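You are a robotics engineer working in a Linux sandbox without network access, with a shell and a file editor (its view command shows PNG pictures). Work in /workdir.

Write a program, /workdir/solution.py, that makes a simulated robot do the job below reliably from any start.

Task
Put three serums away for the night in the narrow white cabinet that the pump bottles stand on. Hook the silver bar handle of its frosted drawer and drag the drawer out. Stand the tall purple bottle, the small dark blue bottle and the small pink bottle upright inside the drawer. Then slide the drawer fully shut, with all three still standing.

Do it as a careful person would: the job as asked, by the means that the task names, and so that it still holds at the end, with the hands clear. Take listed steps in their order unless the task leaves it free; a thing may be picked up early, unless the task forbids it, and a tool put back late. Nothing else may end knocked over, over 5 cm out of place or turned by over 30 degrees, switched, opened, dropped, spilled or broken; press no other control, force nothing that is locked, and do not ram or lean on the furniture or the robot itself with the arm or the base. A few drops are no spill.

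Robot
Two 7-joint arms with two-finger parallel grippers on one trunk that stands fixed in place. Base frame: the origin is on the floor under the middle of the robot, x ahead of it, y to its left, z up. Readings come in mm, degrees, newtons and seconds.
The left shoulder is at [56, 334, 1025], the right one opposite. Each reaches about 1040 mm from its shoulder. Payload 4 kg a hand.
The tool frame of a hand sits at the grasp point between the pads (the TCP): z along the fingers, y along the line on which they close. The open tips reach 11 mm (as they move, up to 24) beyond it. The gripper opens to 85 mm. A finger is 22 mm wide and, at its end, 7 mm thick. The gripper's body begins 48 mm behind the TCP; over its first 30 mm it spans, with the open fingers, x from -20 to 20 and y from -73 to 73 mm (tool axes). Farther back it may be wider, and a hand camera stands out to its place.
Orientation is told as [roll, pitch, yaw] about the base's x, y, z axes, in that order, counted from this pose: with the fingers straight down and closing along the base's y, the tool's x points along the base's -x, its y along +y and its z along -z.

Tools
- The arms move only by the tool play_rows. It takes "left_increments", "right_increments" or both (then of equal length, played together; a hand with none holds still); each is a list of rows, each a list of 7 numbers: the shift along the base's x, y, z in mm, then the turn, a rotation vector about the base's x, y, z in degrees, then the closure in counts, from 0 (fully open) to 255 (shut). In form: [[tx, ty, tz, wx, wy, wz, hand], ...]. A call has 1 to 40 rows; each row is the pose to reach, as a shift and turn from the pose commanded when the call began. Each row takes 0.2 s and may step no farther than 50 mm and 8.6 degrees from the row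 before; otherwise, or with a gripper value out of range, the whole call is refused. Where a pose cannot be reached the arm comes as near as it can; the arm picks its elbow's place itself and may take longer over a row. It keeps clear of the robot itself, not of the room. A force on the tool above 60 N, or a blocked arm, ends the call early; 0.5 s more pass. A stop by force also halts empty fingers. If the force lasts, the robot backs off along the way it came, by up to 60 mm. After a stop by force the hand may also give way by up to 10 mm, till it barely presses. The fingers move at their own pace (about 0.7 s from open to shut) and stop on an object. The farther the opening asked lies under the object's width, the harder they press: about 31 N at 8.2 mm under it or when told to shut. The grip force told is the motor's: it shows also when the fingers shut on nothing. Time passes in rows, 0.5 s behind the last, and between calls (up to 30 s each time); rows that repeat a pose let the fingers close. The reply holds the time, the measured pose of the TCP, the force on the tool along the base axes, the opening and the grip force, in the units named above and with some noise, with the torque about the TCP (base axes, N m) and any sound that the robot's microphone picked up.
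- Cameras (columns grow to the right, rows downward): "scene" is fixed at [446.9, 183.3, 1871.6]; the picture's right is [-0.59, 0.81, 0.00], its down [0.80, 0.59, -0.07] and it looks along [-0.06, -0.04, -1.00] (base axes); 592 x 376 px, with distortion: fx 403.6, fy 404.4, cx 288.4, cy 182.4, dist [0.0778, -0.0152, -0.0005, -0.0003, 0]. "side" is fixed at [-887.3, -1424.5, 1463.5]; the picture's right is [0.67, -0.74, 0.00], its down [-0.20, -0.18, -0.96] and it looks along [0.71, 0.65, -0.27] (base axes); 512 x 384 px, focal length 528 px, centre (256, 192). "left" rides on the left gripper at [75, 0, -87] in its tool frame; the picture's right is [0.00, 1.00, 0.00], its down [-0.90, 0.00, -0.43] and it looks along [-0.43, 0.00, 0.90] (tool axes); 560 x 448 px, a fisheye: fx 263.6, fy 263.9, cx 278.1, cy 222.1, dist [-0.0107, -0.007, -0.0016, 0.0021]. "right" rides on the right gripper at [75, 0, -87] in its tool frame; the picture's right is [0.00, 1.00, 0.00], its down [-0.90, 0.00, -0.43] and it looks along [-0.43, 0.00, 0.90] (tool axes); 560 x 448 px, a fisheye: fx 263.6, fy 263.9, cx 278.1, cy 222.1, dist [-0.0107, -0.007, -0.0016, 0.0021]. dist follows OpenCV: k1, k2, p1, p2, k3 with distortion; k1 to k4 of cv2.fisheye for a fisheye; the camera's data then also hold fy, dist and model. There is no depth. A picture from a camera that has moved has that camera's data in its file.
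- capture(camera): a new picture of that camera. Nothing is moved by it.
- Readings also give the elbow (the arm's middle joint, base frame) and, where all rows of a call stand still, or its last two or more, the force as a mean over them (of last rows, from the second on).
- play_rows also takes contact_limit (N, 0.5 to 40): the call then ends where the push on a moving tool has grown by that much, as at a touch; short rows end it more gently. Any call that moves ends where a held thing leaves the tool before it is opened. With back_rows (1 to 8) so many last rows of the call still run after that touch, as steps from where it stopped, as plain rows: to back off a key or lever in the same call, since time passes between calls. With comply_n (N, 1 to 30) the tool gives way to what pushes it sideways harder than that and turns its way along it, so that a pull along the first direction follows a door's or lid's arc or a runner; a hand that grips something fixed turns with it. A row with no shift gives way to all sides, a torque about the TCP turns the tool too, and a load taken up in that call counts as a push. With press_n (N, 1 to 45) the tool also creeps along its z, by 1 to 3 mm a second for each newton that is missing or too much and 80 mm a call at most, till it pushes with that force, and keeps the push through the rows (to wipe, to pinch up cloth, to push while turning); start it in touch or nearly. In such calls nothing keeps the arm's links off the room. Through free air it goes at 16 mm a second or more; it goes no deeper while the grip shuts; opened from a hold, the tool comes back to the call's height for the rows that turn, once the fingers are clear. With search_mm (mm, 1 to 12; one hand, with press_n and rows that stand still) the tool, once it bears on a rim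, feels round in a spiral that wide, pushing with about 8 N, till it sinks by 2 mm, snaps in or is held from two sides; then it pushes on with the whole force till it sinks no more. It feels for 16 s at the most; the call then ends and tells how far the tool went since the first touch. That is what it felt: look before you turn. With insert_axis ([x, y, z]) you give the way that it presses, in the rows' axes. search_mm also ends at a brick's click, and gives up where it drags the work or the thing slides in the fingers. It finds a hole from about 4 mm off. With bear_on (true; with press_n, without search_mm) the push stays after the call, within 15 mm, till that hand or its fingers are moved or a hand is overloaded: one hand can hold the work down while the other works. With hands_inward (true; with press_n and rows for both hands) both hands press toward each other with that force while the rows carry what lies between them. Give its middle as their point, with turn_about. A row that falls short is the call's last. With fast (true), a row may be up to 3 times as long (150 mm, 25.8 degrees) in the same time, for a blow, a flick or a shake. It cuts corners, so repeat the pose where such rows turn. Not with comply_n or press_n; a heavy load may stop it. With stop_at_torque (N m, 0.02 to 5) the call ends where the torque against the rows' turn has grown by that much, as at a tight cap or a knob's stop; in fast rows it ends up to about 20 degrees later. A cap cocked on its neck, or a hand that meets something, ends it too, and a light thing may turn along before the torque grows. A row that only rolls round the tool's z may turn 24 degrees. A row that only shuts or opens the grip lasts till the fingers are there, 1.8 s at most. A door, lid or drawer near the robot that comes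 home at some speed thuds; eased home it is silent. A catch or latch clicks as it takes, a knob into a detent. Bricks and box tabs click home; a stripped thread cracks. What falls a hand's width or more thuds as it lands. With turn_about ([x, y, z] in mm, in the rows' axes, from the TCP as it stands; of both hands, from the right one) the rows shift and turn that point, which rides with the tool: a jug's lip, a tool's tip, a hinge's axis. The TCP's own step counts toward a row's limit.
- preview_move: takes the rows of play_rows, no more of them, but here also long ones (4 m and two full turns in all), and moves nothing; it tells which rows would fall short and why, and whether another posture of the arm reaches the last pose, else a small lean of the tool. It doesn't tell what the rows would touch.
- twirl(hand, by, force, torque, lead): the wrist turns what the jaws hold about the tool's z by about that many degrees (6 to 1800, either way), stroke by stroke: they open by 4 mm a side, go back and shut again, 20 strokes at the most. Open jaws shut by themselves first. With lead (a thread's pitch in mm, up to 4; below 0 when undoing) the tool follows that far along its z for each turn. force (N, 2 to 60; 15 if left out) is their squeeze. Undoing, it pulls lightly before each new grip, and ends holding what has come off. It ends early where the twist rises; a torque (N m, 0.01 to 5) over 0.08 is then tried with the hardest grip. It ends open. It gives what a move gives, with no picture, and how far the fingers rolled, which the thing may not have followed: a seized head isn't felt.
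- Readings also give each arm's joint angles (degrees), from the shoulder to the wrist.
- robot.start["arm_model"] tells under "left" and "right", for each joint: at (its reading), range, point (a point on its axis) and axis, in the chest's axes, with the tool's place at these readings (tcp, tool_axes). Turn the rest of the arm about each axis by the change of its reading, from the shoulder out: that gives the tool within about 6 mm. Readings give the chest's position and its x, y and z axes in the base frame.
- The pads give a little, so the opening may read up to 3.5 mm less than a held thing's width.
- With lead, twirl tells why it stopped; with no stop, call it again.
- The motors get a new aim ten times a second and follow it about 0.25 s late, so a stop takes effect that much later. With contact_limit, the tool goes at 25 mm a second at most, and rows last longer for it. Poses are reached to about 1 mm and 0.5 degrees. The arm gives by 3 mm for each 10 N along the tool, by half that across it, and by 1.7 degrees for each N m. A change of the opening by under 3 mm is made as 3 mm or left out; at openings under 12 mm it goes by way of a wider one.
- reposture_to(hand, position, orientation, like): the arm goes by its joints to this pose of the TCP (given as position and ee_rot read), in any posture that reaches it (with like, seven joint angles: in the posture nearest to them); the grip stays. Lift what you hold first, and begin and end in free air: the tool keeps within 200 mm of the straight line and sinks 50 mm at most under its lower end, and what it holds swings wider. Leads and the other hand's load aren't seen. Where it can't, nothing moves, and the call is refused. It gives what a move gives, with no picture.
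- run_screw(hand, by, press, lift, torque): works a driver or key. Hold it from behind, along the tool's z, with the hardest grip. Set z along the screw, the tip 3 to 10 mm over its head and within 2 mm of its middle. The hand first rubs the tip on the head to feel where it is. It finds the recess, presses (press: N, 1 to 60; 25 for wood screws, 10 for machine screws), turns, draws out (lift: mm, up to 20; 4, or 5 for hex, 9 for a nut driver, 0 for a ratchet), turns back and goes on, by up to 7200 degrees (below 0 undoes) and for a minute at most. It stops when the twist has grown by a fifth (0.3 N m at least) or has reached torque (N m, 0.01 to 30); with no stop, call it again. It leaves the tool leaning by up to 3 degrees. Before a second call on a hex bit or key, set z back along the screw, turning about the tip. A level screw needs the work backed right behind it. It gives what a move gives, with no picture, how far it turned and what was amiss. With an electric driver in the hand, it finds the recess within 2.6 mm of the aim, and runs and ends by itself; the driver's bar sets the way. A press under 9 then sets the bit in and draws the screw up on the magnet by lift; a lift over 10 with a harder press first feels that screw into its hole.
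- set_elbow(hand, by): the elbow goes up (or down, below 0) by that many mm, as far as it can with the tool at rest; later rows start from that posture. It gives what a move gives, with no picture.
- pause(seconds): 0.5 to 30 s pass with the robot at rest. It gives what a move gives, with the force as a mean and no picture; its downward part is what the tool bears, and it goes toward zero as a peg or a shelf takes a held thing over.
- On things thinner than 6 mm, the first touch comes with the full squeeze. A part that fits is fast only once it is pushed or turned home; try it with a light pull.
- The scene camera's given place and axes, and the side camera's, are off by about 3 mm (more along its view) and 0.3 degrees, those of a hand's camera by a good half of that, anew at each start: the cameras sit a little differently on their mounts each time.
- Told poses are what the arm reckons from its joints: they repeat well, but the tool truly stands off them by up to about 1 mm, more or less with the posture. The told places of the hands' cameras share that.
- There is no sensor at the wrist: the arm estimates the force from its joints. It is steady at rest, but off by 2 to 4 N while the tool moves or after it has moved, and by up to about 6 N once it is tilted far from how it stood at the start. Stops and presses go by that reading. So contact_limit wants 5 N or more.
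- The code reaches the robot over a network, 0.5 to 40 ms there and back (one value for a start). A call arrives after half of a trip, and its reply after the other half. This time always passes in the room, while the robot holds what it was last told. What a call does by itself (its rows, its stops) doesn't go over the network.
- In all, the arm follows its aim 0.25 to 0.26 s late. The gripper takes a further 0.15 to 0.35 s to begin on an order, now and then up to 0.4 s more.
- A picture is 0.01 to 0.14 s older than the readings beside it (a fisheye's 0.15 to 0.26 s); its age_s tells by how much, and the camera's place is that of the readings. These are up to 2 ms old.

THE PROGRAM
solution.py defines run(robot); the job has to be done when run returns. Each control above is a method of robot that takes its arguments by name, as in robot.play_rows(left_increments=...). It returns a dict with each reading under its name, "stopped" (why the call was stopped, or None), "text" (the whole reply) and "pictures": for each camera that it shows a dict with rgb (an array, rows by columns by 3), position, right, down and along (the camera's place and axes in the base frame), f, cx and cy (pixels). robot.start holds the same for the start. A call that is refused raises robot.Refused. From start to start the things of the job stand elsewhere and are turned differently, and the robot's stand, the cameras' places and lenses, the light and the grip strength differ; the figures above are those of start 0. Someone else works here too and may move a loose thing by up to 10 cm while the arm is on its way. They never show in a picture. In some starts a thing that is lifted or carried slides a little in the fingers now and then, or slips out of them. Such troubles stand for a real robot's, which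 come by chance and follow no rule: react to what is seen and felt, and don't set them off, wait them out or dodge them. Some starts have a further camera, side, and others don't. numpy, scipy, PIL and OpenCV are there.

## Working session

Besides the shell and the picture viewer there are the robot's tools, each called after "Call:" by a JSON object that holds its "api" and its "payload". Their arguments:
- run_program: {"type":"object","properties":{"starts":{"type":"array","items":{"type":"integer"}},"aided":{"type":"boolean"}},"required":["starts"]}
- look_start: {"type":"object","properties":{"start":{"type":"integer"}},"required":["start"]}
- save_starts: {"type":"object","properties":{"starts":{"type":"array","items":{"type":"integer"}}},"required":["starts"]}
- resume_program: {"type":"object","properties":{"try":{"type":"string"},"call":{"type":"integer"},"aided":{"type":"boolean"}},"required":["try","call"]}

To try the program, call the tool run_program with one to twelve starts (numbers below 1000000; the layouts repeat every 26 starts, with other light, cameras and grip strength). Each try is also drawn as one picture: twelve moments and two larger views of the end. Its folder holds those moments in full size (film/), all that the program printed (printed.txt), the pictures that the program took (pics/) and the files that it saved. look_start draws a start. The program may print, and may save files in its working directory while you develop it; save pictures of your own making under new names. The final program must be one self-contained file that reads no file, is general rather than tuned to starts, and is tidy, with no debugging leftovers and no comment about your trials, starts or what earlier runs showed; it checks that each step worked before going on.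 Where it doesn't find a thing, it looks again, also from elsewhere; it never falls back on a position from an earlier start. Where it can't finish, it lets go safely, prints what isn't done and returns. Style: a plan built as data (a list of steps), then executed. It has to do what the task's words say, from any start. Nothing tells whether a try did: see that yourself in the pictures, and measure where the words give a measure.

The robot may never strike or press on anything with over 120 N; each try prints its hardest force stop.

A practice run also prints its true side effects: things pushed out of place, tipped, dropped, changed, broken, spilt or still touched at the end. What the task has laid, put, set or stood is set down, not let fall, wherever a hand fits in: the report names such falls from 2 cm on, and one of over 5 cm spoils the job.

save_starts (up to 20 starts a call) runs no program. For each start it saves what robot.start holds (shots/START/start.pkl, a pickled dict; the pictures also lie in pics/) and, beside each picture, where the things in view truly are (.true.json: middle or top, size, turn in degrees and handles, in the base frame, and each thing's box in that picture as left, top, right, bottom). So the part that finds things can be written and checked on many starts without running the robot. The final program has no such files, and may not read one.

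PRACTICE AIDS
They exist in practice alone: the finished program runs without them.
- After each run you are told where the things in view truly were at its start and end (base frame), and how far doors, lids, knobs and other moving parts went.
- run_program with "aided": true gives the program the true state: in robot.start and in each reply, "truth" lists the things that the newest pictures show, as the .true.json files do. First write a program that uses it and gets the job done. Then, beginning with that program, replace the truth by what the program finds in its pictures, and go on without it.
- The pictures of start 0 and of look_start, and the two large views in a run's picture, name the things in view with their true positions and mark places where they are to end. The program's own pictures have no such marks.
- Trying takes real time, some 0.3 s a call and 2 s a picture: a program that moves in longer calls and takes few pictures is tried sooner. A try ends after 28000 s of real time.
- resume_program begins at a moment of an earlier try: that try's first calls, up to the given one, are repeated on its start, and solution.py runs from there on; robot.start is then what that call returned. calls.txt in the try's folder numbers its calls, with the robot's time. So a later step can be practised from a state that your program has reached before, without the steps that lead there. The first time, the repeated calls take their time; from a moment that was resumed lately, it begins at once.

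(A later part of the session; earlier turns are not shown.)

```bash
cd /workdir; md5sum solution.py final_v2.py; ls runs | tail -30; ls runs/036_start5217; cat runs/036_start5217/printed.txt; cat runs/036_start5217/calls.txt | cut -c1-200 | tail -90
```

```text
23d111d06d7cbdda14e0f2d252118cbd  solution.py
23d111d06d7cbdda14e0f2d252118cbd  final_v2.py
030_start134
030_start135
031_start5200
031_start5201
031_start5202
031_start5203
031_start5204
031_start5205
031_start5206
031_start5207
031_start5208
031_start5209
031_start5210
031_start5211
032_start5201
033_start5201
034_start5201
035_start5201
036_start5212
036_start5213
036_start5214
036_start5215
036_start5216
036_start5217
036_start5218
036_start5219
036_start5220
036_start5221
036_start5222
036_start5223
calls.txt
film
film.png
pics
printed.txt
solution.py
Stopped: the purple bottle is not in sight. Not done: stand the third serum in the drawer; slide the drawer shut; take the hand off the bar.
142 243.4 s reposture_to
143 245.6 s preview_move
144 245.6 s preview_move
145 249.0 s play_rows
146 250.0 s pause
147 250.0 s capture
148 251.8 s play_rows
149 252.9 s pause
150 252.9 s capture
151 254.3 s play_rows
152 259.5 s play_rows
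153 260.5 s pause
154 260.5 s capture
155 262.8 s play_rows
156 264.8 s play_rows
157 265.8 s pause
158 265.8 s capture
159 267.2 s play_rows
160 270.2 s play_rows
161 273.7 s play_rows
162 279.9 s play_rows
163 281.4 s play_rows
164 284.1 s play_rows
165 285.8 s play_rows
166 287.5 s play_rows
167 287.6 s preview_move
168 289.9 s play_rows
169 290.9 s pause
170 290.9 s capture
171 291.0 s preview_move
172 292.8 s play_rows
173 293.8 s pause
174 293.8 s capture
175 293.9 s preview_move
176 295.9 s play_rows
177 296.9 s pause
178 296.9 s capture
179 296.9 s preview_move
180 299.1 s play_rows
181 300.1 s pause
182 300.1 s capture
183 302.1 s preview_move
184 307.2 s play_rows
185 312.6 s reposture_to
186 312.6 s preview_move
187 313.9 s play_rows
188 314.8 s reposture_to
189 315.9 s play_rows
190 315.9 s preview_move
191 317.3 s play_rows
192 318.3 s pause
193 318.3 s capture
194 318.4 s preview_move
195 320.4 s play_rows
196 321.5 s pause
197 321.5 s capture
198 321.5 s preview_move
199 323.5 s play_rows
200 324.5 s pause
201 324.5 s capture
202 324.6 s preview_move
203 327.2 s play_rows
204 328.2 s pause
205 328.2 s capture
206 328.3 s preview_move
207 330.2 s play_rows
208 331.2 s pause
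209 331.3 s capture
210 337.9 s play_rows
211 337.9 s preview_move
212 341.8 s play_rows
213 342.8 s pause
214 342.9 s capture
215 342.9 s preview_move
216 344.7 s play_rows
217 345.7 s pause
218 345.7 s capture
219 345.8 s preview_move
220 347.7 s play_rows
221 348.7 s pause
222 348.7 s capture
223 348.8 s preview_move
224 350.9 s play_rows
225 351.9 s pause
226 352.0 s capture
227 353.6 s preview_move
228 359.1 s play_rows
229 364.8 s reposture_to
230 366.5 s play_rows
231 368.8 s play_rows
```

```bash
cd /workdir; ls runs/036_start5217/pics runs/036_start5217/film; wc -l src/*
```

```text
runs/036_start5217/film:
00_0s.png
01_24s.png
02_49s.png
03_71s.png
04_94s.png
05_118s.png
06_148s.png
07_175s.png
08_223s.png
09_263s.png
10_330s.png
11_369s.png

runs/036_start5217/pics:
000_left.json
000_left.png
000_right.json
000_right.png
000_scene.json
000_scene.png
000_side.json
000_side.png
008_left.json
008_left.png
010_right.json
010_right.png
011_scene.json
011_scene.png
015_left.json
015_left.png
018_right.json
018_right.png
022_right.json
022_right.png
031_right.json
031_right.png
045_left.json
045_left.png
048_left.json
048_left.png
054_left.json
054_left.png
059_left.json
059_left.png
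074_left.json
074_left.png
079_left.json
079_left.png
083_left.json
083_left.png
088_left.json
088_left.png
098_left.json
098_left.png
102_left.json
102_left.png
107_left.json
107_left.png
111_left.json
111_left.png
126_left.json
126_left.png
130_left.json
130_left.png
135_left.json
135_left.png
139_left.json
139_left.png
149_left.json
149_left.png
153_left.json
153_left.png
157_left.json
157_left.png
161_left.json
161_left.png
166_left.json
166_left.png
176_left.json
176_left.png
179_left.json
179_left.png
183_left.json
183_left.png
188_left.json
188_left.png
201_left.json
201_left.png
205_left.json
205_left.png
210_left.json
210_left.png
214_left.json
214_left.png
226_left.json
226_left.png
230_left.json
230_left.png
234_left.json
234_left.png
238_left.json
238_left.png
243_left.json
243_left.png
248_left.json
248_left.png
252_left.json
252_left.png
257_left.json
257_left.png
261_left.json
261_left.png
  159 src/10_geom.py
   75 src/20_space.py
  129 src/30_hand.py
   64 src/40_view.py
   76 src/42_cabinet.py
  197 src/44_bottles.py
  200 src/50_plan.py
  405 src/60_job.py
  120 src/dev_job.py
   82 src/dev_wrap.py
   23 src/ex_drop.py
   17 src/ex_joint.py
   15 src/ex_moved.py
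   19 src/ex_probe.py
    5 src/ex_probe2.py
   20 src/ex_slip.py
 1606 total
```

View /workdir/runs/036_start5217/film.png

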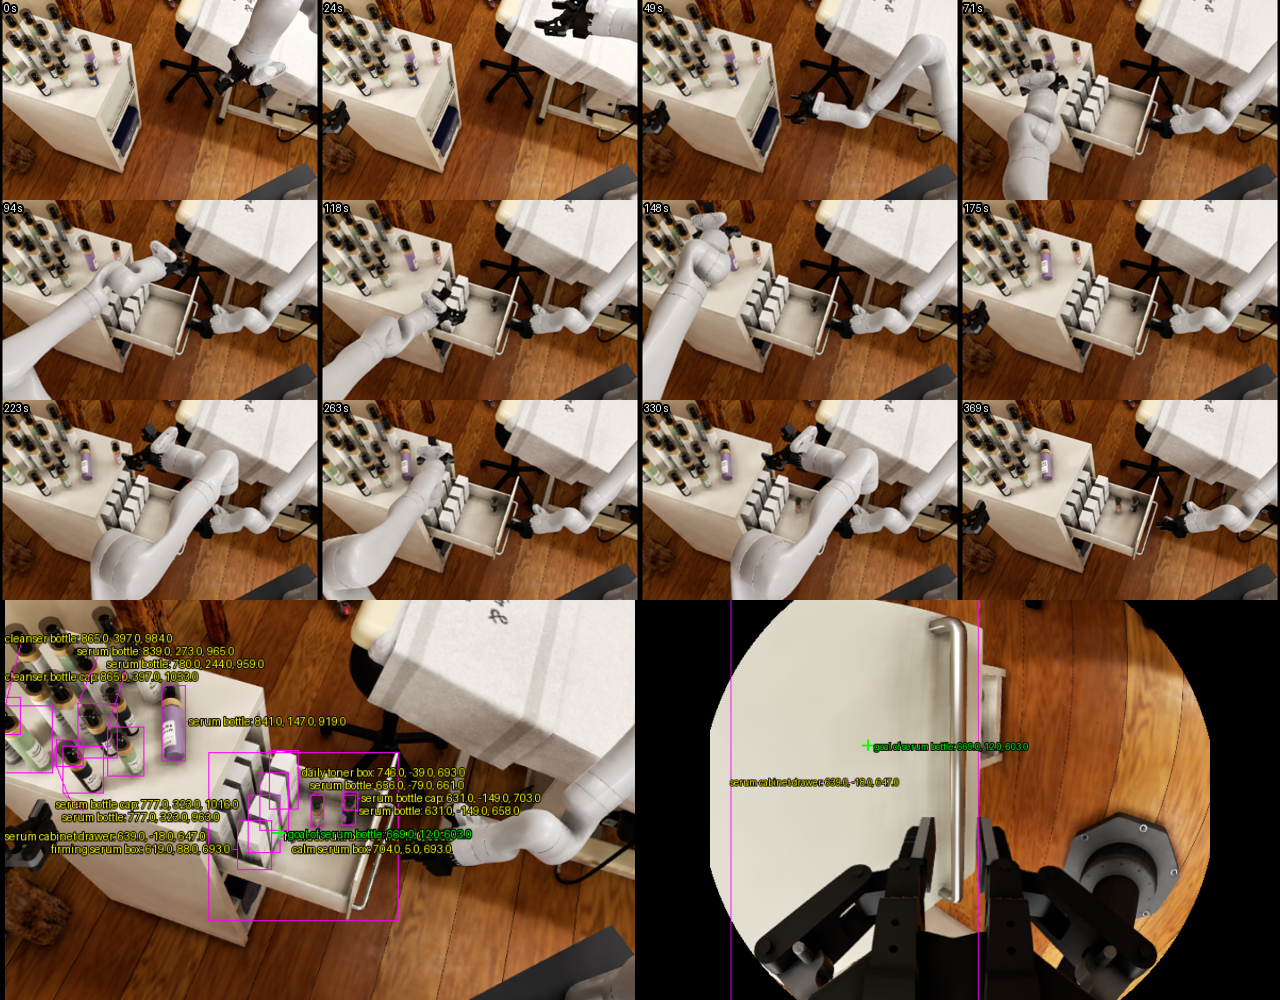

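```bash
cd /workdir; cat src/60_job.py
```

```text
# ---------------------------------------------------------------- the job

# Rests of the hands, in the base frame, and further turns of them in which to look for the cabinet.
RESTS = {"left": pose_at(580, 380, 1200, -20, 25), "right": pose_at(600, -270, 1200, 25, 25)}
GLANCES = (0, 20, -20)
# Poses from which the top is surveyed: at first by both hands, later by the left one alone.
FIRST_TOUR = {"left": [pose_at(50, 150, 1190, -65, 35)],
              "right": [pose_at(-90, 70, 1140, -15, 18), pose_at(-100, -130, 1130, 10, 15)]}
LEFT_TOUR = [pose_at(120, 210, 1190, -85, 32), pose_at(20, 170, 1190, -60, 35),
             pose_at(-60, 100, 1140, -38, 25), pose_at(-90, 0, 1130, -20, 25)]
# Poses from which the left hand looks into the drawer, told as if that were shut.
DRAWER_TOUR = [pose_at(165, 130, 880, -104, 25), pose_at(210, 90, 925, -110, 38),
               pose_at(90, 90, 930, -85, 45), pose_at(75, -50, 930, -50, 45)]
# The right hand's way down in front of the drawer, and its axes with one finger behind the bar.
WAY_TO_BAR = [pose_at(-170, -60, 1050, 0, 20), pose_at(-130, 0, 750, 0, 20)]
HOOK_AXES, HOOK_OPENING = aim(0, 50) @ turn([0, 0, 90]), 23.4
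SQUEEZE = 8.5        # the jaws are asked this far under a bottle's width


class Job:
    """The steps of the job, and what is known about the cabinet and the bottles."""

    def __init__(self, robot):
        self.robot = robot
        self.left, self.right = Hand(robot, "left"), Hand(robot, "right")
        self.frame, self.views, self.bottles = Frame(), [], []
        self.slide = 0.0         # how far the drawer is out
        self.hooked = None       # the right hand's pose on the bar of the shut drawer
        self.doubted = []        # bottles that have already led to a new survey
        self.held = None         # the move whose bottle is in the left hand

    def space(self, without=None):
        return Space(self.slide, [bottle for bottle in self.bottles if bottle is not without])

    def on_top(self):
        return [bottle for bottle in self.bottles if bottle.stands_on(TOP_Z)]

    def stowed(self):
        return [bottle.name for bottle in self.bottles if bottle.stands_on(FLOOR_Z)]

    def serum(self, name):
        return next((bottle for bottle in self.bottles if bottle.name == name), None)

    def unseen(self):
        return [name for name in SERUMS if not self.serum(name)]

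    def note(self, name, bottle):
        """Replace what is known about a serum; None tells that its place is not known."""
        self.bottles = [other for other in self.bottles if other.name != name] + [bottle] * bool(bottle)

    def travel(self, goal):
        """Take the empty left hand to goal, if there is a clear way; tell whether it got there."""
        way = way_to(self.left, self.space(), goal)
        return bool(way) and all(self.left.gets_to(pose) for pose in way)

    def rest_left(self):
        """Take the empty left hand to its rest, in a posture that has room for every move."""
        rest = self.frame.pose_from_base(RESTS["left"])
        if not self.travel(rest):
            self.left.go(raised(self.left.pose, rest.position[2]))
        self.left.rest_at(rest)

    # ------------------------------------------------------------ looking round

    def find_cabinet(self):
        hands = (self.left, self.right)
        for hand in hands:
            x, y, _ = hand.pose.position
            hand.closure = 0
            hand.go(Pose(np.array([x, np.copysign(max(abs(y), 250), y), 1250]), hand.pose.axes))
        for glance in GLANCES:
            for hand in hands:
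                hand.rest_at(Pose(RESTS[hand.side].position, turn(UP * glance) @ RESTS[hand.side].axes))
            self.views = [hand.look() for hand in hands]
            views = self.views + [View(self.robot.capture(camera="scene")["pictures"]["scene"])]
            frame, agreeing = max((fit_cabinet(views, frame) for frame in locate_top(views)), key=lambda fit: fit[1])
            if agreeing > 150:
                self.frame = self.left.frame = self.right.frame = frame
                return
        raise Trouble("the cabinet is not in sight")

    def find_bottles(self):
        for hand in (self.left, self.right):
            for pose in FIRST_TOUR[hand.side]:
                hand.go(pose)
                self.views.append(hand.look())
        frame, agreeing = fit_cabinet(self.views, self.frame)
        if agreeing < 200:
            raise Trouble("what was taken for the cabinet does not have its outline")
        self.frame = self.left.frame = self.right.frame = frame
        self.update_top(self.views)
        self.right.go(WAY_TO_BAR[0])
        if self.unseen():
            self.look_on_top(self.views)
        self.rest_left()
        if len(self.unseen()) > 1:
            raise Trouble(f"not in sight: {', '.join(self.unseen())}")

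    def tour(self, poses):
        """Pictures from those poses that the left hand can get to."""
        self.left.grip(85)
        views = [self.left.look() for pose in poses if self.travel(pose)]
        return views if len(views) > 1 else views + [self.left.look()]

    def find(self, bottle, sights):
        """A standing bottle's foot and fit, by those sights in which its neighbours do not hide it."""
        others = [other for other in self.bottles if other.stands_on(bottle.foot[2])]
        showing = [sight for sight in sights if sight.shows(bottle, others)]
        return find_near(bottle, showing) if showing else (bottle.foot, THERE)

    def stays(self, bottle, sights):
        """Whether a bottle still stands at its place on the top."""
        foot, fit = self.find(bottle, sights)
        return bottle.stands_on(TOP_Z) and fit >= THERE and np.linalg.norm(foot - bottle.foot) < 7

    def update_top(self, views):
        """Forget the bottles that have left their places on the top, and add those that are new there."""
        sights = [Sight(view, self.frame) for view in views]
        self.bottles = [bottle for bottle in self.bottles if bottle.in_drawer or self.stays(bottle, sights)]
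        self.bottles += survey(sights, self.on_top())
        for name in self.unseen():
            name_serum(name, sights, self.on_top())
        for bottle in self.on_top():
            foot, fit = self.find(bottle, sights)
            if fit >= THERE:
                bottle.foot = foot
        for name in self.unseen():
            found, fit = locate(name, sights, [(*CABINET[:2], TOP_Z)], self.bottles)
            self.note(name, found if fit > 1.5 * FOUND else None)

    def look_on_top(self, views=()):
        self.rest_left()
        self.update_top([*views, *self.tour([self.left.pose] + LEFT_TOUR)])

    def look_in_drawer(self):
        """See whether the serums in the drawer still stand, and whether lost ones have fallen in."""
        out = np.array([-self.slide, 0, 0])
        floor = grid_of(np.arange(62, 225, 6), np.arange(-112, 113, 6), [FLOOR_Z]) + out
        sights = [Sight(view, self.frame, floor) for view in self.tour([shifted(pose, out) for pose in DRAWER_TOUR])]
        surfaces = [(np.add(xs, out[0]), (-125, 125), z) for xs, z in (((50, 260), FLOOR_Z), ((220, 340), CARTONS_Z))]
        for name in [bottle.name for bottle in self.bottles if bottle.in_drawer] + self.unseen():
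            stands = self.find(self.serum(name), sights)[1] if name in self.stowed() else 0
            if stands < THERE:
                found, fit = locate(name, sights, surfaces, self.bottles)
                if fit > FOUND or stands < GONE:
                    self.note(name, found if fit > FOUND else None)

    # ------------------------------------------------------------ the drawer

    def hook_bar(self):
        hand = self.right
        for _ in range(3):
            hand.go(WAY_TO_BAR[1])
            frame, _ = fit_cabinet(self.views + [hand.look()], self.frame)
            bar = Pose(self.frame.from_base(frame.to_base(UP * BAR_Z)), HOOK_AXES)
            far, near, goal = (shifted(bar, -back * HOOK_AXES[:, 2]) for back in (130, 60, 10))
            hand.closure = hand.closure_for(HOOK_OPENING)
            hand.go(far, near)
            hand.move(goal, 25, contact_limit=8)
            if np.linalg.norm(hand.pose.position - goal.position) < 8:
                hand.grip(0)
                if self.bar_is_held():
                    self.hooked = hand.pose
                    return
                hand.grip(HOOK_OPENING)
            hand.go(near, far, speed=80)
            self.views = self.views[2:]
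        raise Trouble("the fingers did not get round the bar")

    def bar_is_held(self):
        return abs(self.right.opening - BAR_WIDTH) < 3

    def drag_to(self, slide, speed, **options):
        """Slide the drawer by its bar, and note how far out it then is."""
        self.right.move(shifted(self.right.pose, [self.slide - slide, 0, 0]), speed, **options)
        self.slide = self.hooked.position[0] - self.right.pose.position[0]
        if not self.bar_is_held():
            raise Trouble("the bar has left the fingers")

    def open_drawer(self):
        for _ in range(3):
            self.drag_to(TRAVEL - 10, 90, comply_n=8)
            if self.slide > TRAVEL - 20:
                return
        raise Trouble(f"the drawer came out by only {self.slide:.0f} mm")

    def shut_drawer(self):
        self.drag_to(12, 60, comply_n=8)
        for push in (15, 28, 40):
            self.drag_to(-8, 12, contact_limit=push)
            if self.slide < 1.5:
                return
        raise Trouble(f"the drawer stays open by {self.slide:.0f} mm")

    def unhook_bar(self):
        hand, self.hooked = self.right, None
        hand.grip(HOOK_OPENING)
        hand.go(shifted(hand.pose, -70 * HOOK_AXES[:, 2]), speed=60)

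    # ------------------------------------------------------------ the bottles

    def stow_serum(self):
        """Stand one more serum in the drawer; whatever goes amiss leads to a new look and a new try."""
        wanted = len(self.stowed()) + 1
        for _ in range(8):
            move = self.choose() or self.search()
            come_to = self.come_to_standing if move.bottle.stands_on(TOP_Z) else self.come_to_fallen
            move = come_to(move)
            if move and self.take(move) and self.carry(move):
                if self.serum(move.bottle.name).in_drawer:
                    self.look_in_drawer()
                else:
                    self.look_on_top()
            self.rest_left()
            if len(self.stowed()) == wanted:
                return
        raise Trouble("no further serum came to stand in the drawer")

    def choose(self):
        """A fallen serum, or the first that can be carried low with room to spare, or else the easiest."""
        waiting = [self.serum(name) for name in SERUMS if self.serum(name) and name not in self.stowed()]
        best = (-np.inf, None)
        for bottle in sorted(waiting, key=lambda bottle: bottle.stands_on(TOP_Z)):
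            standing = bottle.stands_on(TOP_Z)
            move = (plan_move if standing else plan_rescue)(self.left, self.space(bottle), bottle)
            if move:
                rise = move.carry[-1].position[2] - move.grasp.position[2]
                ease = min(move.gap, 9) - 0.02 * (rise - LIFT)
                if ease > 8 or not standing:
                    return move
                best = max(best, (ease, move), key=lambda choice: choice[0])
        return best[1]

    def search(self):
        """Look everywhere anew for a serum that can be moved."""
        self.look_on_top()
        self.look_in_drawer()
        self.rest_left()
        move = self.choose()
        if not move:
            left_over = [f"the {name} bottle is {'out of reach' if self.serum(name) else 'not in sight'}"
                         for name in SERUMS if name not in self.stowed()]
            raise Trouble(", ".join(left_over))
        return move

    def come_to_standing(self, move):
        """Lead the open fingers round a bottle on the top by the camera; give the move as it then is, if any."""
        hand, bottle = self.left, move.bottle
        hand.closure = hand.closure_for(bottle.build.opening)
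        if not self.travel(move.look):
            return None
        for _ in range(2):
            before = bottle.foot
            if not self.sight_neighbours(bottle):
                self.look_on_top()
                return None
            step = bottle.foot - before
            move = move._replace(hover=shifted(move.hover, step), grasp=shifted(move.grasp, step),
                                 carry=[shifted(pose, step) for pose in move.carry[:-1]] + move.carry[-1:])
            hand.go(move.hover)
        if self.space(bottle).gap_along(hand_points(bottle.build.opening), [move.hover, move.grasp]) < 1.5:
            return None
        if hand.move(move.grasp, 25, contact_limit=7):
            foot, fit = find_near(bottle, [Sight(hand.look(), self.frame)])
            if fit > GLIMPSED and np.linalg.norm(foot - bottle.foot) < 7:
                return move
        hand.go(move.hover, speed=60)
        self.look_on_top()
        return None

    def sight_neighbours(self, target):
        """Tell whether the target and the bottles round it are still there, and correct the nearest places."""
        sight = Sight(self.left.look(), self.frame)
        for bottle in self.on_top():
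            apart = np.linalg.norm(bottle.foot - target.foot)
            if bottle is target or apart < 240 and sight.shows(bottle, self.on_top()):
                foot, fit = find_near(bottle, [sight])
                if fit < THERE and (bottle is target or bottle not in self.doubted):
                    self.doubted.append(bottle)
                    return False
                if fit > 1.25 * THERE and apart < 130:
                    bottle.foot = foot
        return True

    def come_to_fallen(self, move):
        """Bring the open fingers round a fallen bottle; give the move if they got there."""
        hand = self.left
        hand.closure = hand.closure_for(move.bottle.build.opening)
        if not self.travel(turning_pose(hand, aim(-80, 45))):
            return None
        hand.go(move.look)
        if not hand.can_follow([move.hover, move.grasp]):
            raise Trouble(f"the arm cannot get to the fallen {move.bottle.name} bottle")
        hand.go(move.hover)
        hand.move(move.grasp, 25, contact_limit=7)
        if np.linalg.norm(hand.pose.position - move.grasp.position) < 6:
            return move
        self.recover(move, [move.hover])
        return None

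    def holds(self, move):
        return abs(self.left.opening - 2 * move.bottle.build.radius + 1) < 3.5

    def take(self, move):
        """Grip and lift the bottle, and tell whether it is held well; one that has slid is stood back."""
        hand, bottle, sag = self.left, move.bottle, 0.0
        hand.grip(2 * bottle.build.radius - SQUEEZE)
        self.held = move
        lifted = self.holds(move) and hand.move(move.carry[0], 80) and self.holds(move)
        if lifted and bottle.stands_on(TOP_Z):
            sag = Sight(hand.look(), self.frame).sag(carried(move, hand.pose))
        if not (lifted and self.holds(move)):
            self.recover(move, [move.hover])
            return False
        if sag > 12:
            self.set_down(move.grasp)
            hand.go(shifted(move.hover, sag * UP), speed=80)
            return False
        return True

    def carry(self, move):
        """Take the lifted bottle over to its place and put it there; tell whether it was held all the way."""
        hand, bottle = self.left, carried(move, move.place)
        for pose in (*move.carry[1:], shifted(move.place, 100 * UP)):
            if not (hand.move(pose, 110) and self.holds(move)):
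                self.recover(move, [shifted(hand.pose, 40 * UP)])
                return False
        if not self.set_down(move.place):
            self.recover(move, [])
            return False
        hand.go(raised(shifted(hand.pose, 40 * UP), bottle.foot[2] + bottle.build.height + 60), speed=80)
        hand.go(raised(hand.pose, TOP_Z - 20))
        return True

    def set_down(self, pose):
        """Lower the held bottle toward pose till it bears, and let it go; tell whether it was held till then."""
        hand, move, height = self.left, self.held, np.inf
        for _ in range(6):
            if hand.move(shifted(pose, -12 * UP), 20, contact_limit=6) or not self.holds(move):
                break
            level = hand.pose.position[2] - pose.position[2]
            if level < 4 or height - level < 2:
                break
            height = level
        kept = self.holds(move)
        self.note(move.bottle.name, carried(move, pose))
        hand.grip(move.bottle.build.opening)
        self.held = None
        return kept

    def recover(self, move, way_back):
        """After a miss or a slip, draw the hand back and see where the bottle is now."""
        hand, name = self.left, move.bottle.name
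        if self.held and self.holds(move):
            raise Trouble(f"the left hand was {hand.reply['stopped']}")
        self.held = None
        hand.grip(move.bottle.build.opening)
        hand.go(*way_back, speed=60)
        hand.go(raised(hand.pose, TOP_Z + 30), speed=80)
        self.rest_left()
        self.note(name, None)
        self.look_in_drawer()
        if not self.serum(name):
            self.look_on_top()

    def let_go(self):
        """After trouble: set a held bottle down at the nearer end of its move, and free the bar."""
        hand, move = self.left, self.held
        if move and self.holds(move):
            pose = min(move.grasp, move.place, key=lambda end: np.linalg.norm((end.position - hand.pose.position)[:2]))
            hand.go(raised(pose, hand.pose.position[2]), speed=60)
            self.set_down(pose)
            hand.go(shifted(hand.pose, 130 * UP), speed=80)
        if self.hooked:
            self.unhook_bar()


PLAN = [
    ("find the cabinet", Job.find_cabinet),
    ("find the bottles on it", Job.find_bottles),
    ("hook the drawer's bar", Job.hook_bar),
    ("drag the drawer out", Job.open_drawer),
    ("stand the first serum in the drawer", Job.stow_serum),
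    ("stand the second serum in the drawer", Job.stow_serum),
    ("stand the third serum in the drawer", Job.stow_serum),
    ("slide the drawer shut", Job.shut_drawer),
    ("take the hand off the bar", Job.unhook_bar),
]


def run(robot):
    job = Job(robot)
    for index, (_, step) in enumerate(PLAN):
        try:
            step(job)
        except (Trouble, robot.Refused) as trouble:
            print(f"Stopped: {trouble}. Not done: {'; '.join(words for words, _ in PLAN[index:])}.")
            try:
                job.let_go()
            except (Trouble, robot.Refused) as second:
                print(f"The hands could not be drawn back: {second}.")
            return
    print("The three serums stand in the drawer, and it is shut.")
```

```bash
cd /workdir; cat src/44_bottles.py src/50_plan.py
```

```text
# ---------------------------------------------------------------- finding bottles

def grid_of(xs, ys, zs):
    return np.stack(np.meshgrid(xs, ys, zs), -1).reshape(-1, 3).astype(float)


def arc(radius, span=60, count=5):
    angles = np.radians(np.linspace(-span, span, count))
    return np.c_[radius * np.cos(angles), radius * np.sin(angles)]


def flanks(distance):
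    return [(0, -distance), (0, distance)]


TOP_GRID = grid_of(np.arange(24, 488, 3), np.arange(-168, 169, 3), [TOP_Z])
NEARBY = grid_of(np.arange(-10, 10.1, 0.8), np.arange(-10, 10.1, 0.8), [0])
THERE = 0.7          # the least fit of a bottle that stands where it is looked for
GLIMPSED = 0.56      # the same where the fingers hide much of it
GONE = 0.4           # under this fit a bottle is not there, however poor the light
FOUND = 0.4          # the least whole fit of a serum that is searched for


class Sight:
    """A view in the cabinet's frame, with maps of how well each pixel fits each colour."""

    def __init__(self, view, frame, white_points=TOP_GRID[::7]):
        self.view, self.frame, self.eye = view, frame, frame.from_base(view.position)
        level = np.log(ndimage.gaussian_filter(view.rgb, (0.5, 0.5, 0)) / self.white(white_points) + 0.08)
        tone = np.stack([level[..., 0] - level[..., 1], level[..., 2] - level[..., 1], level.mean(-1)], -1)
        maps = {name: np.clip(2 - np.linalg.norm((tone - mean) / spread, axis=-1), 0, 1)
                for name, (mean, spread) in COLOURS.items()}
        maps["black"] = np.clip((-1.0 - tone[..., 2]) / 0.6, 0, 1) * np.exp(-8 * tone[..., 0] ** 2)
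        self.maps = {name: (fit * view.clear).astype(np.float32) for name, fit in maps.items()}
        self.light = ndimage.gaussian_filter(np.log(view.rgb[..., 0] + 6), 0.7)

    def white(self, points):
        """The colour in which a white surface shows, of which some points may be covered."""
        pixels = self.view.project(self.frame.to_base(points))
        colours = sample(self.view.rgb, pixels)[sample(self.view.clear, pixels) > 0.99]
        if len(colours) < 50:
            colours = self.view.rgb[self.view.clear > 0]
        return np.median(colours[colours.min(1) >= np.percentile(colours.min(1), 55)], 0) + 1

    def spots(self, bottle, heights, rim):
        """Pixels of points round a bottle's axis; rim holds their steps toward the camera and aside."""
        aside = unit(np.cross(bottle.axis, self.eye - bottle.foot))
        basis = np.stack([np.cross(aside, bottle.axis), aside, np.broadcast_to(bottle.axis, aside.shape)], -2)
        steps = np.array([(*step, height) for height in heights for step in rim])
        return self.view.project(self.frame.to_base(bottle.foot[..., None, :] + steps @ basis))

    def share(self, colour, bottle, heights, rim):
        return sample(self.maps[colour], self.spots(bottle, heights, rim)).mean(-1)

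    def contrast(self, bottle, heights, inner, outer):
        """How much lighter the picture is on an outer rim than on an inner one, from -1 to 1."""
        inside, outside = (sample(self.light, self.spots(bottle, heights, rim)) for rim in (inner, outer))
        return np.clip(4 * (outside - inside), -1, 1).mean(-1)

    def collar_fit(self, bottle):
        build, r = bottle.build, bottle.build.radius
        spill = (self.share("gold", bottle, [build.neck - 7], flanks(r + 4))
                 + self.share("gold", bottle, [build.shoulder - 3], arc(r, 30, 3))) / 2
        return np.maximum(self.share("gold", bottle, [build.neck - 10, build.neck - 3], arc(r)) - spill, 0)

    def pump_fit(self, bottle):
        build = bottle.build
        heights = [build.neck + 4, build.pump - 9, build.pump - 1]
        return self.share("black", bottle, heights, flanks(0.35 * build.radius))

    def head_fit(self, bottle):
        """How well a gold collar with a black pump on it shows."""
        return np.sqrt(self.collar_fit(bottle) * self.pump_fit(bottle))

    def body_fit(self, bottle):
        """How well the colour of a serum shows; a label may hide most of it."""
        heights, r = np.linspace(8, bottle.build.shoulder - 5, 7), bottle.build.radius
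        return (self.share(bottle.name, bottle, heights, arc(r))
                - self.share(bottle.name, bottle, heights, flanks(r + 4)))

    def rim_fit(self, bottle):
        """How well the dark rims of the cap's and the pump's tops show."""
        build = bottle.build
        step = max(0.5, 1.4 * np.linalg.norm(bottle.foot.mean(0) + build.height * UP - self.eye)
                   / self.view.focal[0])
        cap, pump = (self.contrast(bottle, [height], -arc(r - step, 110, 25), -arc(r + step, 110, 25))
                     for height, r in ((build.height, build.radius - 0.7), (build.pump, 0.535 * build.radius)))
        return 0.55 * cap + 0.45 * pump

    def outline_fit(self, bottle):
        """How well the flanks and the foot show against a light ground."""
        heights, r = np.linspace(5, bottle.build.height - 3, 8), bottle.build.radius
        return (self.contrast(bottle, heights, flanks(r - 2), flanks(r + 2))
                + self.contrast(bottle, [0], arc(r - 2.5, 70, 7), arc(r + 2.5, 70, 7))) / 2

    def sag(self, bottle):
        """How far a held, upright bottle hangs lower than it should; zero where that does not show clearly."""
        toward = unit((self.eye - bottle.foot) * [1, 1, 0])
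        steps = grid_of(np.arange(-6, 6.1, 0.5), np.arange(-1, 1.1, 0.5), np.arange(-8, 56, 1.5))
        fits = self.rim_fit(bottle.at(bottle.foot + steps @ np.array([toward, np.cross(UP, toward), -UP])))
        return steps[fits.argmax(), 2] if fits.max() > 0.62 else 0.0

    def shows(self, bottle, others=()):
        """Whether a bottle's head is in view: neither behind the hand nor behind other bottles."""
        build = bottle.build
        spots = self.spots(bottle, [build.shoulder, build.height], flanks(build.radius))
        shown = sample(self.view.clear, spots).min(-1) > 0.99
        for other in others:
            shown &= other is bottle or ~self.hides(other, bottle.collar)
        return shown

    def hides(self, bottle, points):
        """Whether a bottle stands in the lines of sight to points, or has its collar behind them."""
        lines = points - self.eye
        share = (lines[..., :2] @ (bottle.foot - self.eye)[:2]) / (lines[..., :2] ** 2).sum(-1)
        nearest = self.eye + share[..., None] * lines - bottle.foot
        reach = bottle.build.radius * np.abs(lines[..., 2]) / np.linalg.norm(lines[..., :2], axis=-1) + 3
        before = (share < 1) & (nearest[..., 2] < bottle.build.height + reach)
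        on_collar = np.abs(nearest[..., 2] - bottle.build.neck + 7) < 12 + reach
        return (np.linalg.norm(nearest[..., :2], axis=-1) < bottle.build.radius + 5) & (before | on_collar)


def find_near(bottle, sights):
    """The foot close to the known one where a standing bottle fits best, and that fit."""
    guesses = bottle.at(bottle.foot + NEARBY)
    fits = np.mean([sight.head_fit(guesses) + sight.rim_fit(guesses)
                    + (0.6 * sight.body_fit(guesses) if bottle.name else 0) for sight in sights], 0)
    return np.average(guesses.foot, 0, np.maximum(fits - fits.max() + 0.15, 0)), fits.max()


def survey(sights, known):
    """The bottles that stand on the cabinet besides the known ones."""
    kinds = [Bottle(None, build, TOP_GRID) for build in (SMALL, MEDIUM, TALL)]
    fits = np.array([[sight.head_fit(kind) for sight in sights] for kind in kinds])
    shown = np.array([[sight.shows(kind) for sight in sights] for kind in kinds])
    found, fresh = [], known
    while True:
        for bottle in fresh:
            for kind, mask in zip(kinds, shown):
                apart = kind.build.radius + bottle.build.radius - 3
                mask &= np.linalg.norm(TOP_GRID - bottle.foot, axis=-1) > apart
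                mask &= ~np.array([sight.hides(bottle, kind.collar) for sight in sights])
        votes = (fits * shown).sum(1) - 0.5 * (fits * shown).max(1) - 0.25 * (shown & (fits < 0.1)).sum(1)
        kind, cell = np.unravel_index(votes.argmax(), votes.shape)
        if votes[kind, cell] < 0.5:
            return found
        fresh = [kinds[kind].at(TOP_GRID[cell])]
        found += fresh


def name_serum(name, sights, bottles):
    """Give a serum's name to the nameless bottle that clearly shows its colour."""
    build = SERUMS[name]
    fitting = [bottle for bottle in bottles if not bottle.name and bottle.build.radius == build.radius]
    hues = [np.mean(sorted(sight.body_fit(Bottle(name, build, bottle.foot)) for sight in sights)[-2:])
            for bottle in fitting]
    second, best = sorted(hues + [0, 0.03])[-2:]
    if best > 2.5 * max(second, 0.03):
        bottle = fitting[int(np.argmax(hues))]
        bottle.name, bottle.build = name, build


def resting(name, guesses):
    """A serum on a level surface; a guess holds its collar's x and y, the level, and its lean along x and y."""
    build, lean = SERUMS[name], np.linalg.norm(guesses[..., 3:], axis=-1, keepdims=True)
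    tilt = np.radians(np.where(lean < 9, 0, np.minimum(lean, 90)))
    flat = np.sin(tilt) * guesses[..., 3:] / (lean + 1e-9)
    step = np.concatenate([-(build.neck - 7) * flat, build.radius * np.sin(tilt)], -1)
    return Bottle(name, build, guesses[..., :3] + step, np.concatenate([flat, np.cos(tilt)], -1))


def whole_fit(bottle, sights):
    """How well all parts of a serum show together, however it is tipped."""
    shown = np.array([[sight.shows(bottle)] for sight in sights])
    parts = [[fit(bottle) for fit in (sight.collar_fit, sight.body_fit, sight.pump_fit, sight.outline_fit)]
             for sight in sights]
    collar, body, pump, outline = np.maximum((shown * parts).sum(0), 0) / np.maximum(shown.sum(0), 3)
    return np.cbrt((collar + 0.005) * (body + 0.005) * (pump + 0.1)) * (1 + outline)


def locate(name, sights, surfaces, bottles):
    """Where a serum stands, leans or lies among bottles on some surfaces (x range, y range, z), and its fit."""
    collars = [other.collar for other in bottles if other.name != name] + [-UP]
    chance = np.random.default_rng(0)
    guesses = np.vstack([chance.uniform((x[0], y[0], z, -100, -100), (x[1], y[1], z, 100, 100),
                                        (int(np.ptp(x) * np.ptp(y) / 5), 5)) for x, y, z in surfaces])
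    guesses[::6, 3:] = 0
    for spread in (8, 6, 4, 3, 2, 1.5, 1, 0):
        bottle = resting(name, guesses)
        odds = (cdist(bottle.collar, collars).min(-1) > 24) * np.where(bottle.axis[:, 2] == 1, 1.1, 1)
        fits = odds * whole_fit(bottle, sights)
        best = guesses[np.argsort(-fits)[:50]]
        steps = chance.normal(0, spread, (1500, 5)) * [1, 1, 0, 1, 1]
        guesses = np.vstack([best, np.repeat(best, 30, 0) + steps])
    return resting(name, best[0]), fits.max()


# ---------------------------------------------------------------- choosing grasps and ways

# How the fingers hold a bottle: how high on it, how steeply, and how far beyond the TCP its axis lies.
Hold = namedtuple("Hold", "height pitch lead")
# A bottle as it may be put down, with what speaks against that and the yaws of the hand that suit it.
Place = namedtuple("Place", "bottle cost yaws")
# All poses of the hand from a first look at a bottle to setting it down, and the room that they leave.
Move = namedtuple("Move", "bottle gap look hover grasp carry place")
LIFT = 50                                      # a bottle first rises by this much
TURNING_POINT = np.array([-280, 290, 1330])    # with the wrist here, the hand has room to turn any way


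def heading(pose):
    return unit(pose.axes[:, 2] * [1, 1, 0])


def grasp_of(bottle, hold, yaw):
    axes = bottle.axes @ aim(yaw, hold.pitch)
    return Pose(bottle.foot + hold.height * bottle.axis - hold.lead * axes[:, 2], axes)


def carried(move, pose):
    """The bottle of a move, as it is when the hand has taken it to pose."""
    spin = pose.axes @ move.grasp.axes.T
    foot = pose.position + spin @ (move.bottle.foot - move.grasp.position)
    return move.bottle.at(foot, spin @ move.bottle.axis)


def slots(space, bottle):
    """Places to stand a bottle at in the drawer; the next in order suits best."""
    filled = sum(other.stands_on(FLOOR_Z) for other in space.bottles)
    return [Place(bottle.at(step + (x - space.slide, y, FLOOR_Z)),
                  4 * abs(index - filled) + 0.1 * np.linalg.norm(step), range(-122, -57, 8))
            for index, (x, y) in enumerate(SLOTS) for step in grid_of([0, -10, 10], [0, -10, 10], [0])]


def ledges(bottle):
    """Places at the top's front to stand a bottle at, if its grasp does not suit the drawer."""
    if bottle.stands_on(TOP_Z) and bottle.foot[0] < 60:
        return []
    return [Place(bottle.at([45, y, TOP_Z]), 25, range(-70, 1, 10)) for y in range(-120, 141, 20)]


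def beds(space, bottle):
    """Places near the left arm where a bottle that lies awkwardly can be laid, to be taken anew."""
    middles = np.vstack([grid_of(np.array([125, 160]) - space.slide, [25, 50], [FLOOR_Z]),
                         grid_of([80], [80, 105], [TOP_Z])]) + bottle.build.radius * UP
    axes = {yaw: turn(UP * yaw)[:, 0] for yaw in range(0, 360, 30)}
    return [Place(bottle.at(middle - axis * bottle.build.height / 2, axis), 3 - 3 * axis[1], [yaw, yaw + 180])
            for middle in middles for yaw, axis in axes.items()]


def roominess(gap, ample=12):
    """The merit of a gap: more than ample does not count, and a tight one counts against it."""
    return min(gap, ample) - 2 * max(10 - gap, 0)


def best_place(hand, space, hold, places):
    """The roomiest pose to put a held bottle at one of places, as (merit, gap, pose)."""
    build = places[0].bottle.build
    skin, tube = hand_points(build.opening), tube_points(np.linspace(0, build.height, 6), build.radius)
    best = (-np.inf, 0, None)
    for bottle, cost, yaws in sorted(places, key=lambda place: place.cost):
        around = space.gap(tube, Pose(bottle.foot, bottle.axes), False)
        for yaw in yaws:
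            pose, total = grasp_of(bottle, hold, yaw), cost + 0.02 * abs(yaw - np.mean(yaws))
            if roominess(around) - total > best[0] and hand.reaches(pose, shifted(pose, 130 * UP)):
                gap = min(around, space.gap(skin, pose))
                if gap > 3 and roominess(gap) - total > best[0]:
                    best = (roominess(gap) - total, gap, pose)
    return best


def side_grasps(hand, space, bottle, hold):
    """Grasps of a bottle that stands on the top, as (cost, gap, pose)."""
    skin, toward = hand_points(bottle.build.opening), bottle.foot - hand.shoulder
    for aside in range(-60, 61, 4):
        pose = grasp_of(bottle, hold, np.degrees(np.arctan2(toward[1], toward[0])) + aside)
        lifted = shifted(pose, LIFT * UP)
        gap = space.gap(skin, pose) if hand.reaches(lifted) else 0
        if gap > 3:
            strain = max(hand.stretch(lifted) - 680, 0)
            yield 0.04 * abs(aside) + 0.08 * strain + 0.15 * abs(hold.pitch - 36), gap, pose


def way_down(hand, space, bottle, grasp, gap):
    """A pose to look from and a pose clear above the bottle, from which the open hand comes to the grasp."""
    skin = hand_points(bottle.build.opening)
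    above = at_level(grasp, bottle.foot[2] + bottle.build.height + 45)
    for back in (0, 30, 60, 100, 150):
        hover = shifted(above, -back * heading(grasp))
        if hand.reaches(hover) and space.gap_along(skin, [hover, grasp]) > min(gap, 12) - 2:
            looks = [shifted(above, UP * up - max(back + 20, 80) * heading(grasp)) for up in (10, 45, 80)]
            return max(looks, key=lambda look: min(space.gap_along(skin, [look, hover]), 20)), hover
    return None


def carrying_gap(space, bottle, grasp, way):
    return min(space.gap_along(hand_points(2 * bottle.build.radius), way),
               space.gap_along(held_points(bottle, grasp), way, False))


def way_across(hand, space, bottle, grasp, place, gap):
    """The lowest roomy way that carries a bottle from grasp to above place."""
    best = (-np.inf, None)
    for rise in (LIFT + 10, 110, 165, 230):
        for back in (0, 50, 110, 190):
            away = shifted(grasp, UP * rise - back * heading(grasp))
            way = [shifted(grasp, LIFT * UP), away, at_level(place, away.position[2])]
            if hand.reaches(*way):
                near, far = (carrying_gap(space, bottle, grasp, part) for part in (way[:2], way[1:]))
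                merit = min(near - min(gap, 14), far - 20, 0) - 0.01 * rise - 0.002 * back
                if min(near, far) > 3 and merit > best[0]:
                    best = (merit, way)
        if best[0] > -0.01 * rise - 1:
            break
    return best[1]


def plan_move(hand, space, bottle):
    """The roomiest way to take a bottle off the top, best by its middle, and stand it elsewhere."""
    choices = []
    for (lower, firmness), pitch in product(((18, 7), (0, 0)), (40, 35, 30, 25, 20)):
        hold = Hold(bottle.build.shoulder - lower, pitch, 6)
        grasps = list(side_grasps(hand, space, bottle, hold))
        merit, room, place = best_place(hand, space, hold, slots(space, bottle) + ledges(bottle))
        choices += [(roominess(gap, 22) + merit + firmness - cost, gap, room, grasp, place)
                    for cost, gap, grasp in grasps if place]
    for _, gap, room, grasp, place in sorted(choices, key=lambda choice: -choice[0])[:15]:
        down = way_down(hand, space, bottle, grasp, gap)
        carry = down and way_across(hand, space, bottle, grasp, place, gap)
        if carry and hand.can_follow([*down, grasp, *carry, place]):
            return Move(bottle, min(gap, room), *down, grasp, carry, place)
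    return None


def turning_pose(hand, axes):
    return Pose(TURNING_POINT + hand.WRIST_BACK * axes[:, 2], axes)


def way_out(hand, space, bottle, grasp, place):
    """The roomiest way to draw a fallen bottle out, turn it upright and bring it above place, and its gap."""
    skin, start = hand_points(bottle.build.opening), turning_pose(hand, grasp.axes)
    around = Space(space.slide, space.bottles + [bottle])
    turning = [start, Swing(*turning_pose(hand, place.axes))]
    if np.linalg.norm(turn_between(grasp.axes, place.axes)) < 60:
        turning = []
    best = (0, None)
    for lean, rise in product((UP, -grasp.axes[:, 2], bottle.axis, unit(hand.shoulder - grasp.position)), (130, 220)):
        out = unit(2 * UP + lean)
        hover = shifted(grasp, rise * out)
        way = [hover, *turning, raised(shifted(place, 90 * UP), ([hover] + turning)[-1].position[2])]
        if hand.reaches(*way) and around.gap_along(skin, [hover, grasp]) > 1:
            gap = min(around.gap_along(skin, [start, hover]), carrying_gap(space, bottle, grasp, way) - 5,
                      space.gap_along(skin, [hover, shifted(grasp, 8 * out)]), 12) - 0.1 * (1 - out[2])
            if gap > best[0]:
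                best = (gap, [shifted(grasp, LIFT * out)] + way)
    return best


def fallen_grasps(hand, space, bottle, hold):
    """The grasps from all sides of a fallen bottle that are free and in reach."""
    skin, around = hand_points(bottle.build.opening), Space(space.slide, space.bottles + [bottle])
    yaws = np.degrees(np.arctan2(bottle.axis[1], bottle.axis[0])) + np.arange(0, 360, 7.5)
    return [pose for pose in (grasp_of(bottle, hold, yaw) for yaw in yaws)
            if pose.axes[2, 2] < 0.01 and hand.reaches(pose) and around.gap(skin, pose) > 1]


def plan_rescue(hand, space, bottle):
    """The roomiest way to take up a bottle as it has fallen, and stand it up or else lay it nearer."""
    skin = hand_points(bottle.build.opening)
    for places, pitches in ((slots(space, bottle) + ledges(bottle), range(2, 39, 9)),
                            (beds(space, bottle), np.r_[-45:46:10, 135:226:10])):
        choices = []
        for share, pitch in product((0.25, 0.42, 0.58, 0.75), pitches):
            lead = 6 if bottle.axis[2] > 0.5 else 14 + 4 * abs(np.sin(np.radians(pitch)))
            hold = Hold(share * bottle.build.height, pitch, lead)
            grasps = fallen_grasps(hand, space, bottle, hold)
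            merit, _, place = best_place(hand, space, hold, places) if grasps else (0, 0, None)
            for grasp in grasps if place else []:
                cost = 8 * abs(share - 0.5) + 0.02 * np.linalg.norm(turn_between(grasp.axes, place.axes))
                choices.append((min(space.gap(skin, shifted(grasp, 8 * UP)), 12) + 0.3 * merit - cost, grasp, place))
        for _, grasp, place in sorted(choices, key=lambda choice: -choice[0])[:25]:
            gap, way = way_out(hand, space, bottle, grasp, place)
            if gap > 1:
                return Move(bottle, gap, Swing(*turning_pose(hand, grasp.axes)), way[1], grasp, way, place)
    return None


def way_to(hand, space, goal):
    """Poses that take the empty hand to goal, over whatever stands between."""
    start, skin = hand.pose, hand_points(85)
    need = min(space.gap(skin, start) - 2, space.gap(skin, goal) - 2, 25)
    for level in (0, 960, 1060, 1120, 1180, 1240):
        way = [at_level(pose, level) for pose in (start, goal) if pose.position[2] < level] + [goal]
        if space.gap_along(skin, [start] + way) >= max(need, 1) and hand.can_follow(way):
            return way
    return None
```

```bash
cd /workdir; sed -n 60,141p runs/036_start5217/calls.txt | tr '\n' ';'; python3 -c "
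from PIL import Image, ImageDraw
import json
names=['098','102','107','111','126','130','135','139','149','153','157','161']
W=Image.new('RGB',(4*420,3*336))
for i,n in enumerate(names):
    im=Image.open(f'runs/036_start5217/pics/{n}_left.png').convert('RGB').resize((420,336))
    ImageDraw.Draw(im).text((4,4),n,fill=(255,255,0))
    W.paste(im,((i%4)*420,(i//4)*336))
W.save('/tmp/m5217.png')
"; cat runs/036_start5217/pics/111_left.json
```

```text
60 115.5 s preview_move;61 117.6 s play_rows;62 118.6 s pause;63 118.6 s capture;64 118.7 s preview_move;65 121.5 s play_rows;66 122.5 s pause;67 122.5 s capture;68 122.6 s preview_move;69 124.7 s play_rows;70 125.7 s pause;71 125.8 s capture;72 126.2 s preview_move;73 132.2 s play_rows;74 139.9 s reposture_to;75 141.0 s preview_move;76 141.1 s preview_move;77 144.0 s play_rows;78 145.0 s pause;79 145.1 s capture;80 146.9 s play_rows;81 148.0 s pause;82 148.0 s capture;83 149.4 s play_rows;84 155.2 s play_rows;85 156.2 s pause;86 156.2 s capture;87 158.6 s play_rows;88 160.5 s play_rows;89 161.5 s pause;90 161.5 s capture;91 163.4 s play_rows;92 164.6 s play_rows;93 165.9 s play_rows;94 167.9 s play_rows;95 169.2 s play_rows;96 169.2 s preview_move;97 172.4 s play_rows;98 173.2 s reposture_to;99 174.9 s play_rows;100 175.0 s preview_move;101 178.9 s play_rows;102 179.9 s pause;103 179.9 s capture;104 180.0 s preview_move;105 181.9 s play_rows;106 183.0 s pause;107 183.0 s capture;108 183.1 s preview_move;109 185.3 s play_rows;110 186.3 s pause;111 186.3 s capture;112 186.4 s preview_move;113 188.5 s play_rows;114 189.5 s pause;115 189.6 s capture;116 191.5 s preview_move;117 198.2 s play_rows;118 207.3 s reposture_to;119 208.4 s play_rows;120 208.5 s preview_move;121 209.8 s play_rows;122 210.8 s pause;123 210.8 s capture;124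 210.9 s preview_move;125 212.8 s play_rows;126 213.8 s pause;127 213.9 s capture;128 213.9 s preview_move;129 215.9 s play_rows;130 216.9 s pause;131 216.9 s capture;132 217.0 s preview_move;133 219.5 s play_rows;134 220.6 s pause;135 220.6 s capture;136 220.6 s preview_move;137 222.6 s play_rows;138 223.6 s pause;139 223.6 s capture;140 229.4 s preview_move;141 234.7 s play_rows;{"position": [778.0, 138.8, 1156.6], "right": [-0.2593, -0.9658, -0.0026], "down": [-0.8391, 0.2267, -0.4946], "along": [0.4782, -0.1261, -0.8691], "f": 263.6, "cx": 278.1, "cy": 222.1, "fy": 263.9, "dist": [-0.0107, -0.007, -0.0016, 0.0021], "model": "fisheye", "age_s": 0.206}
```

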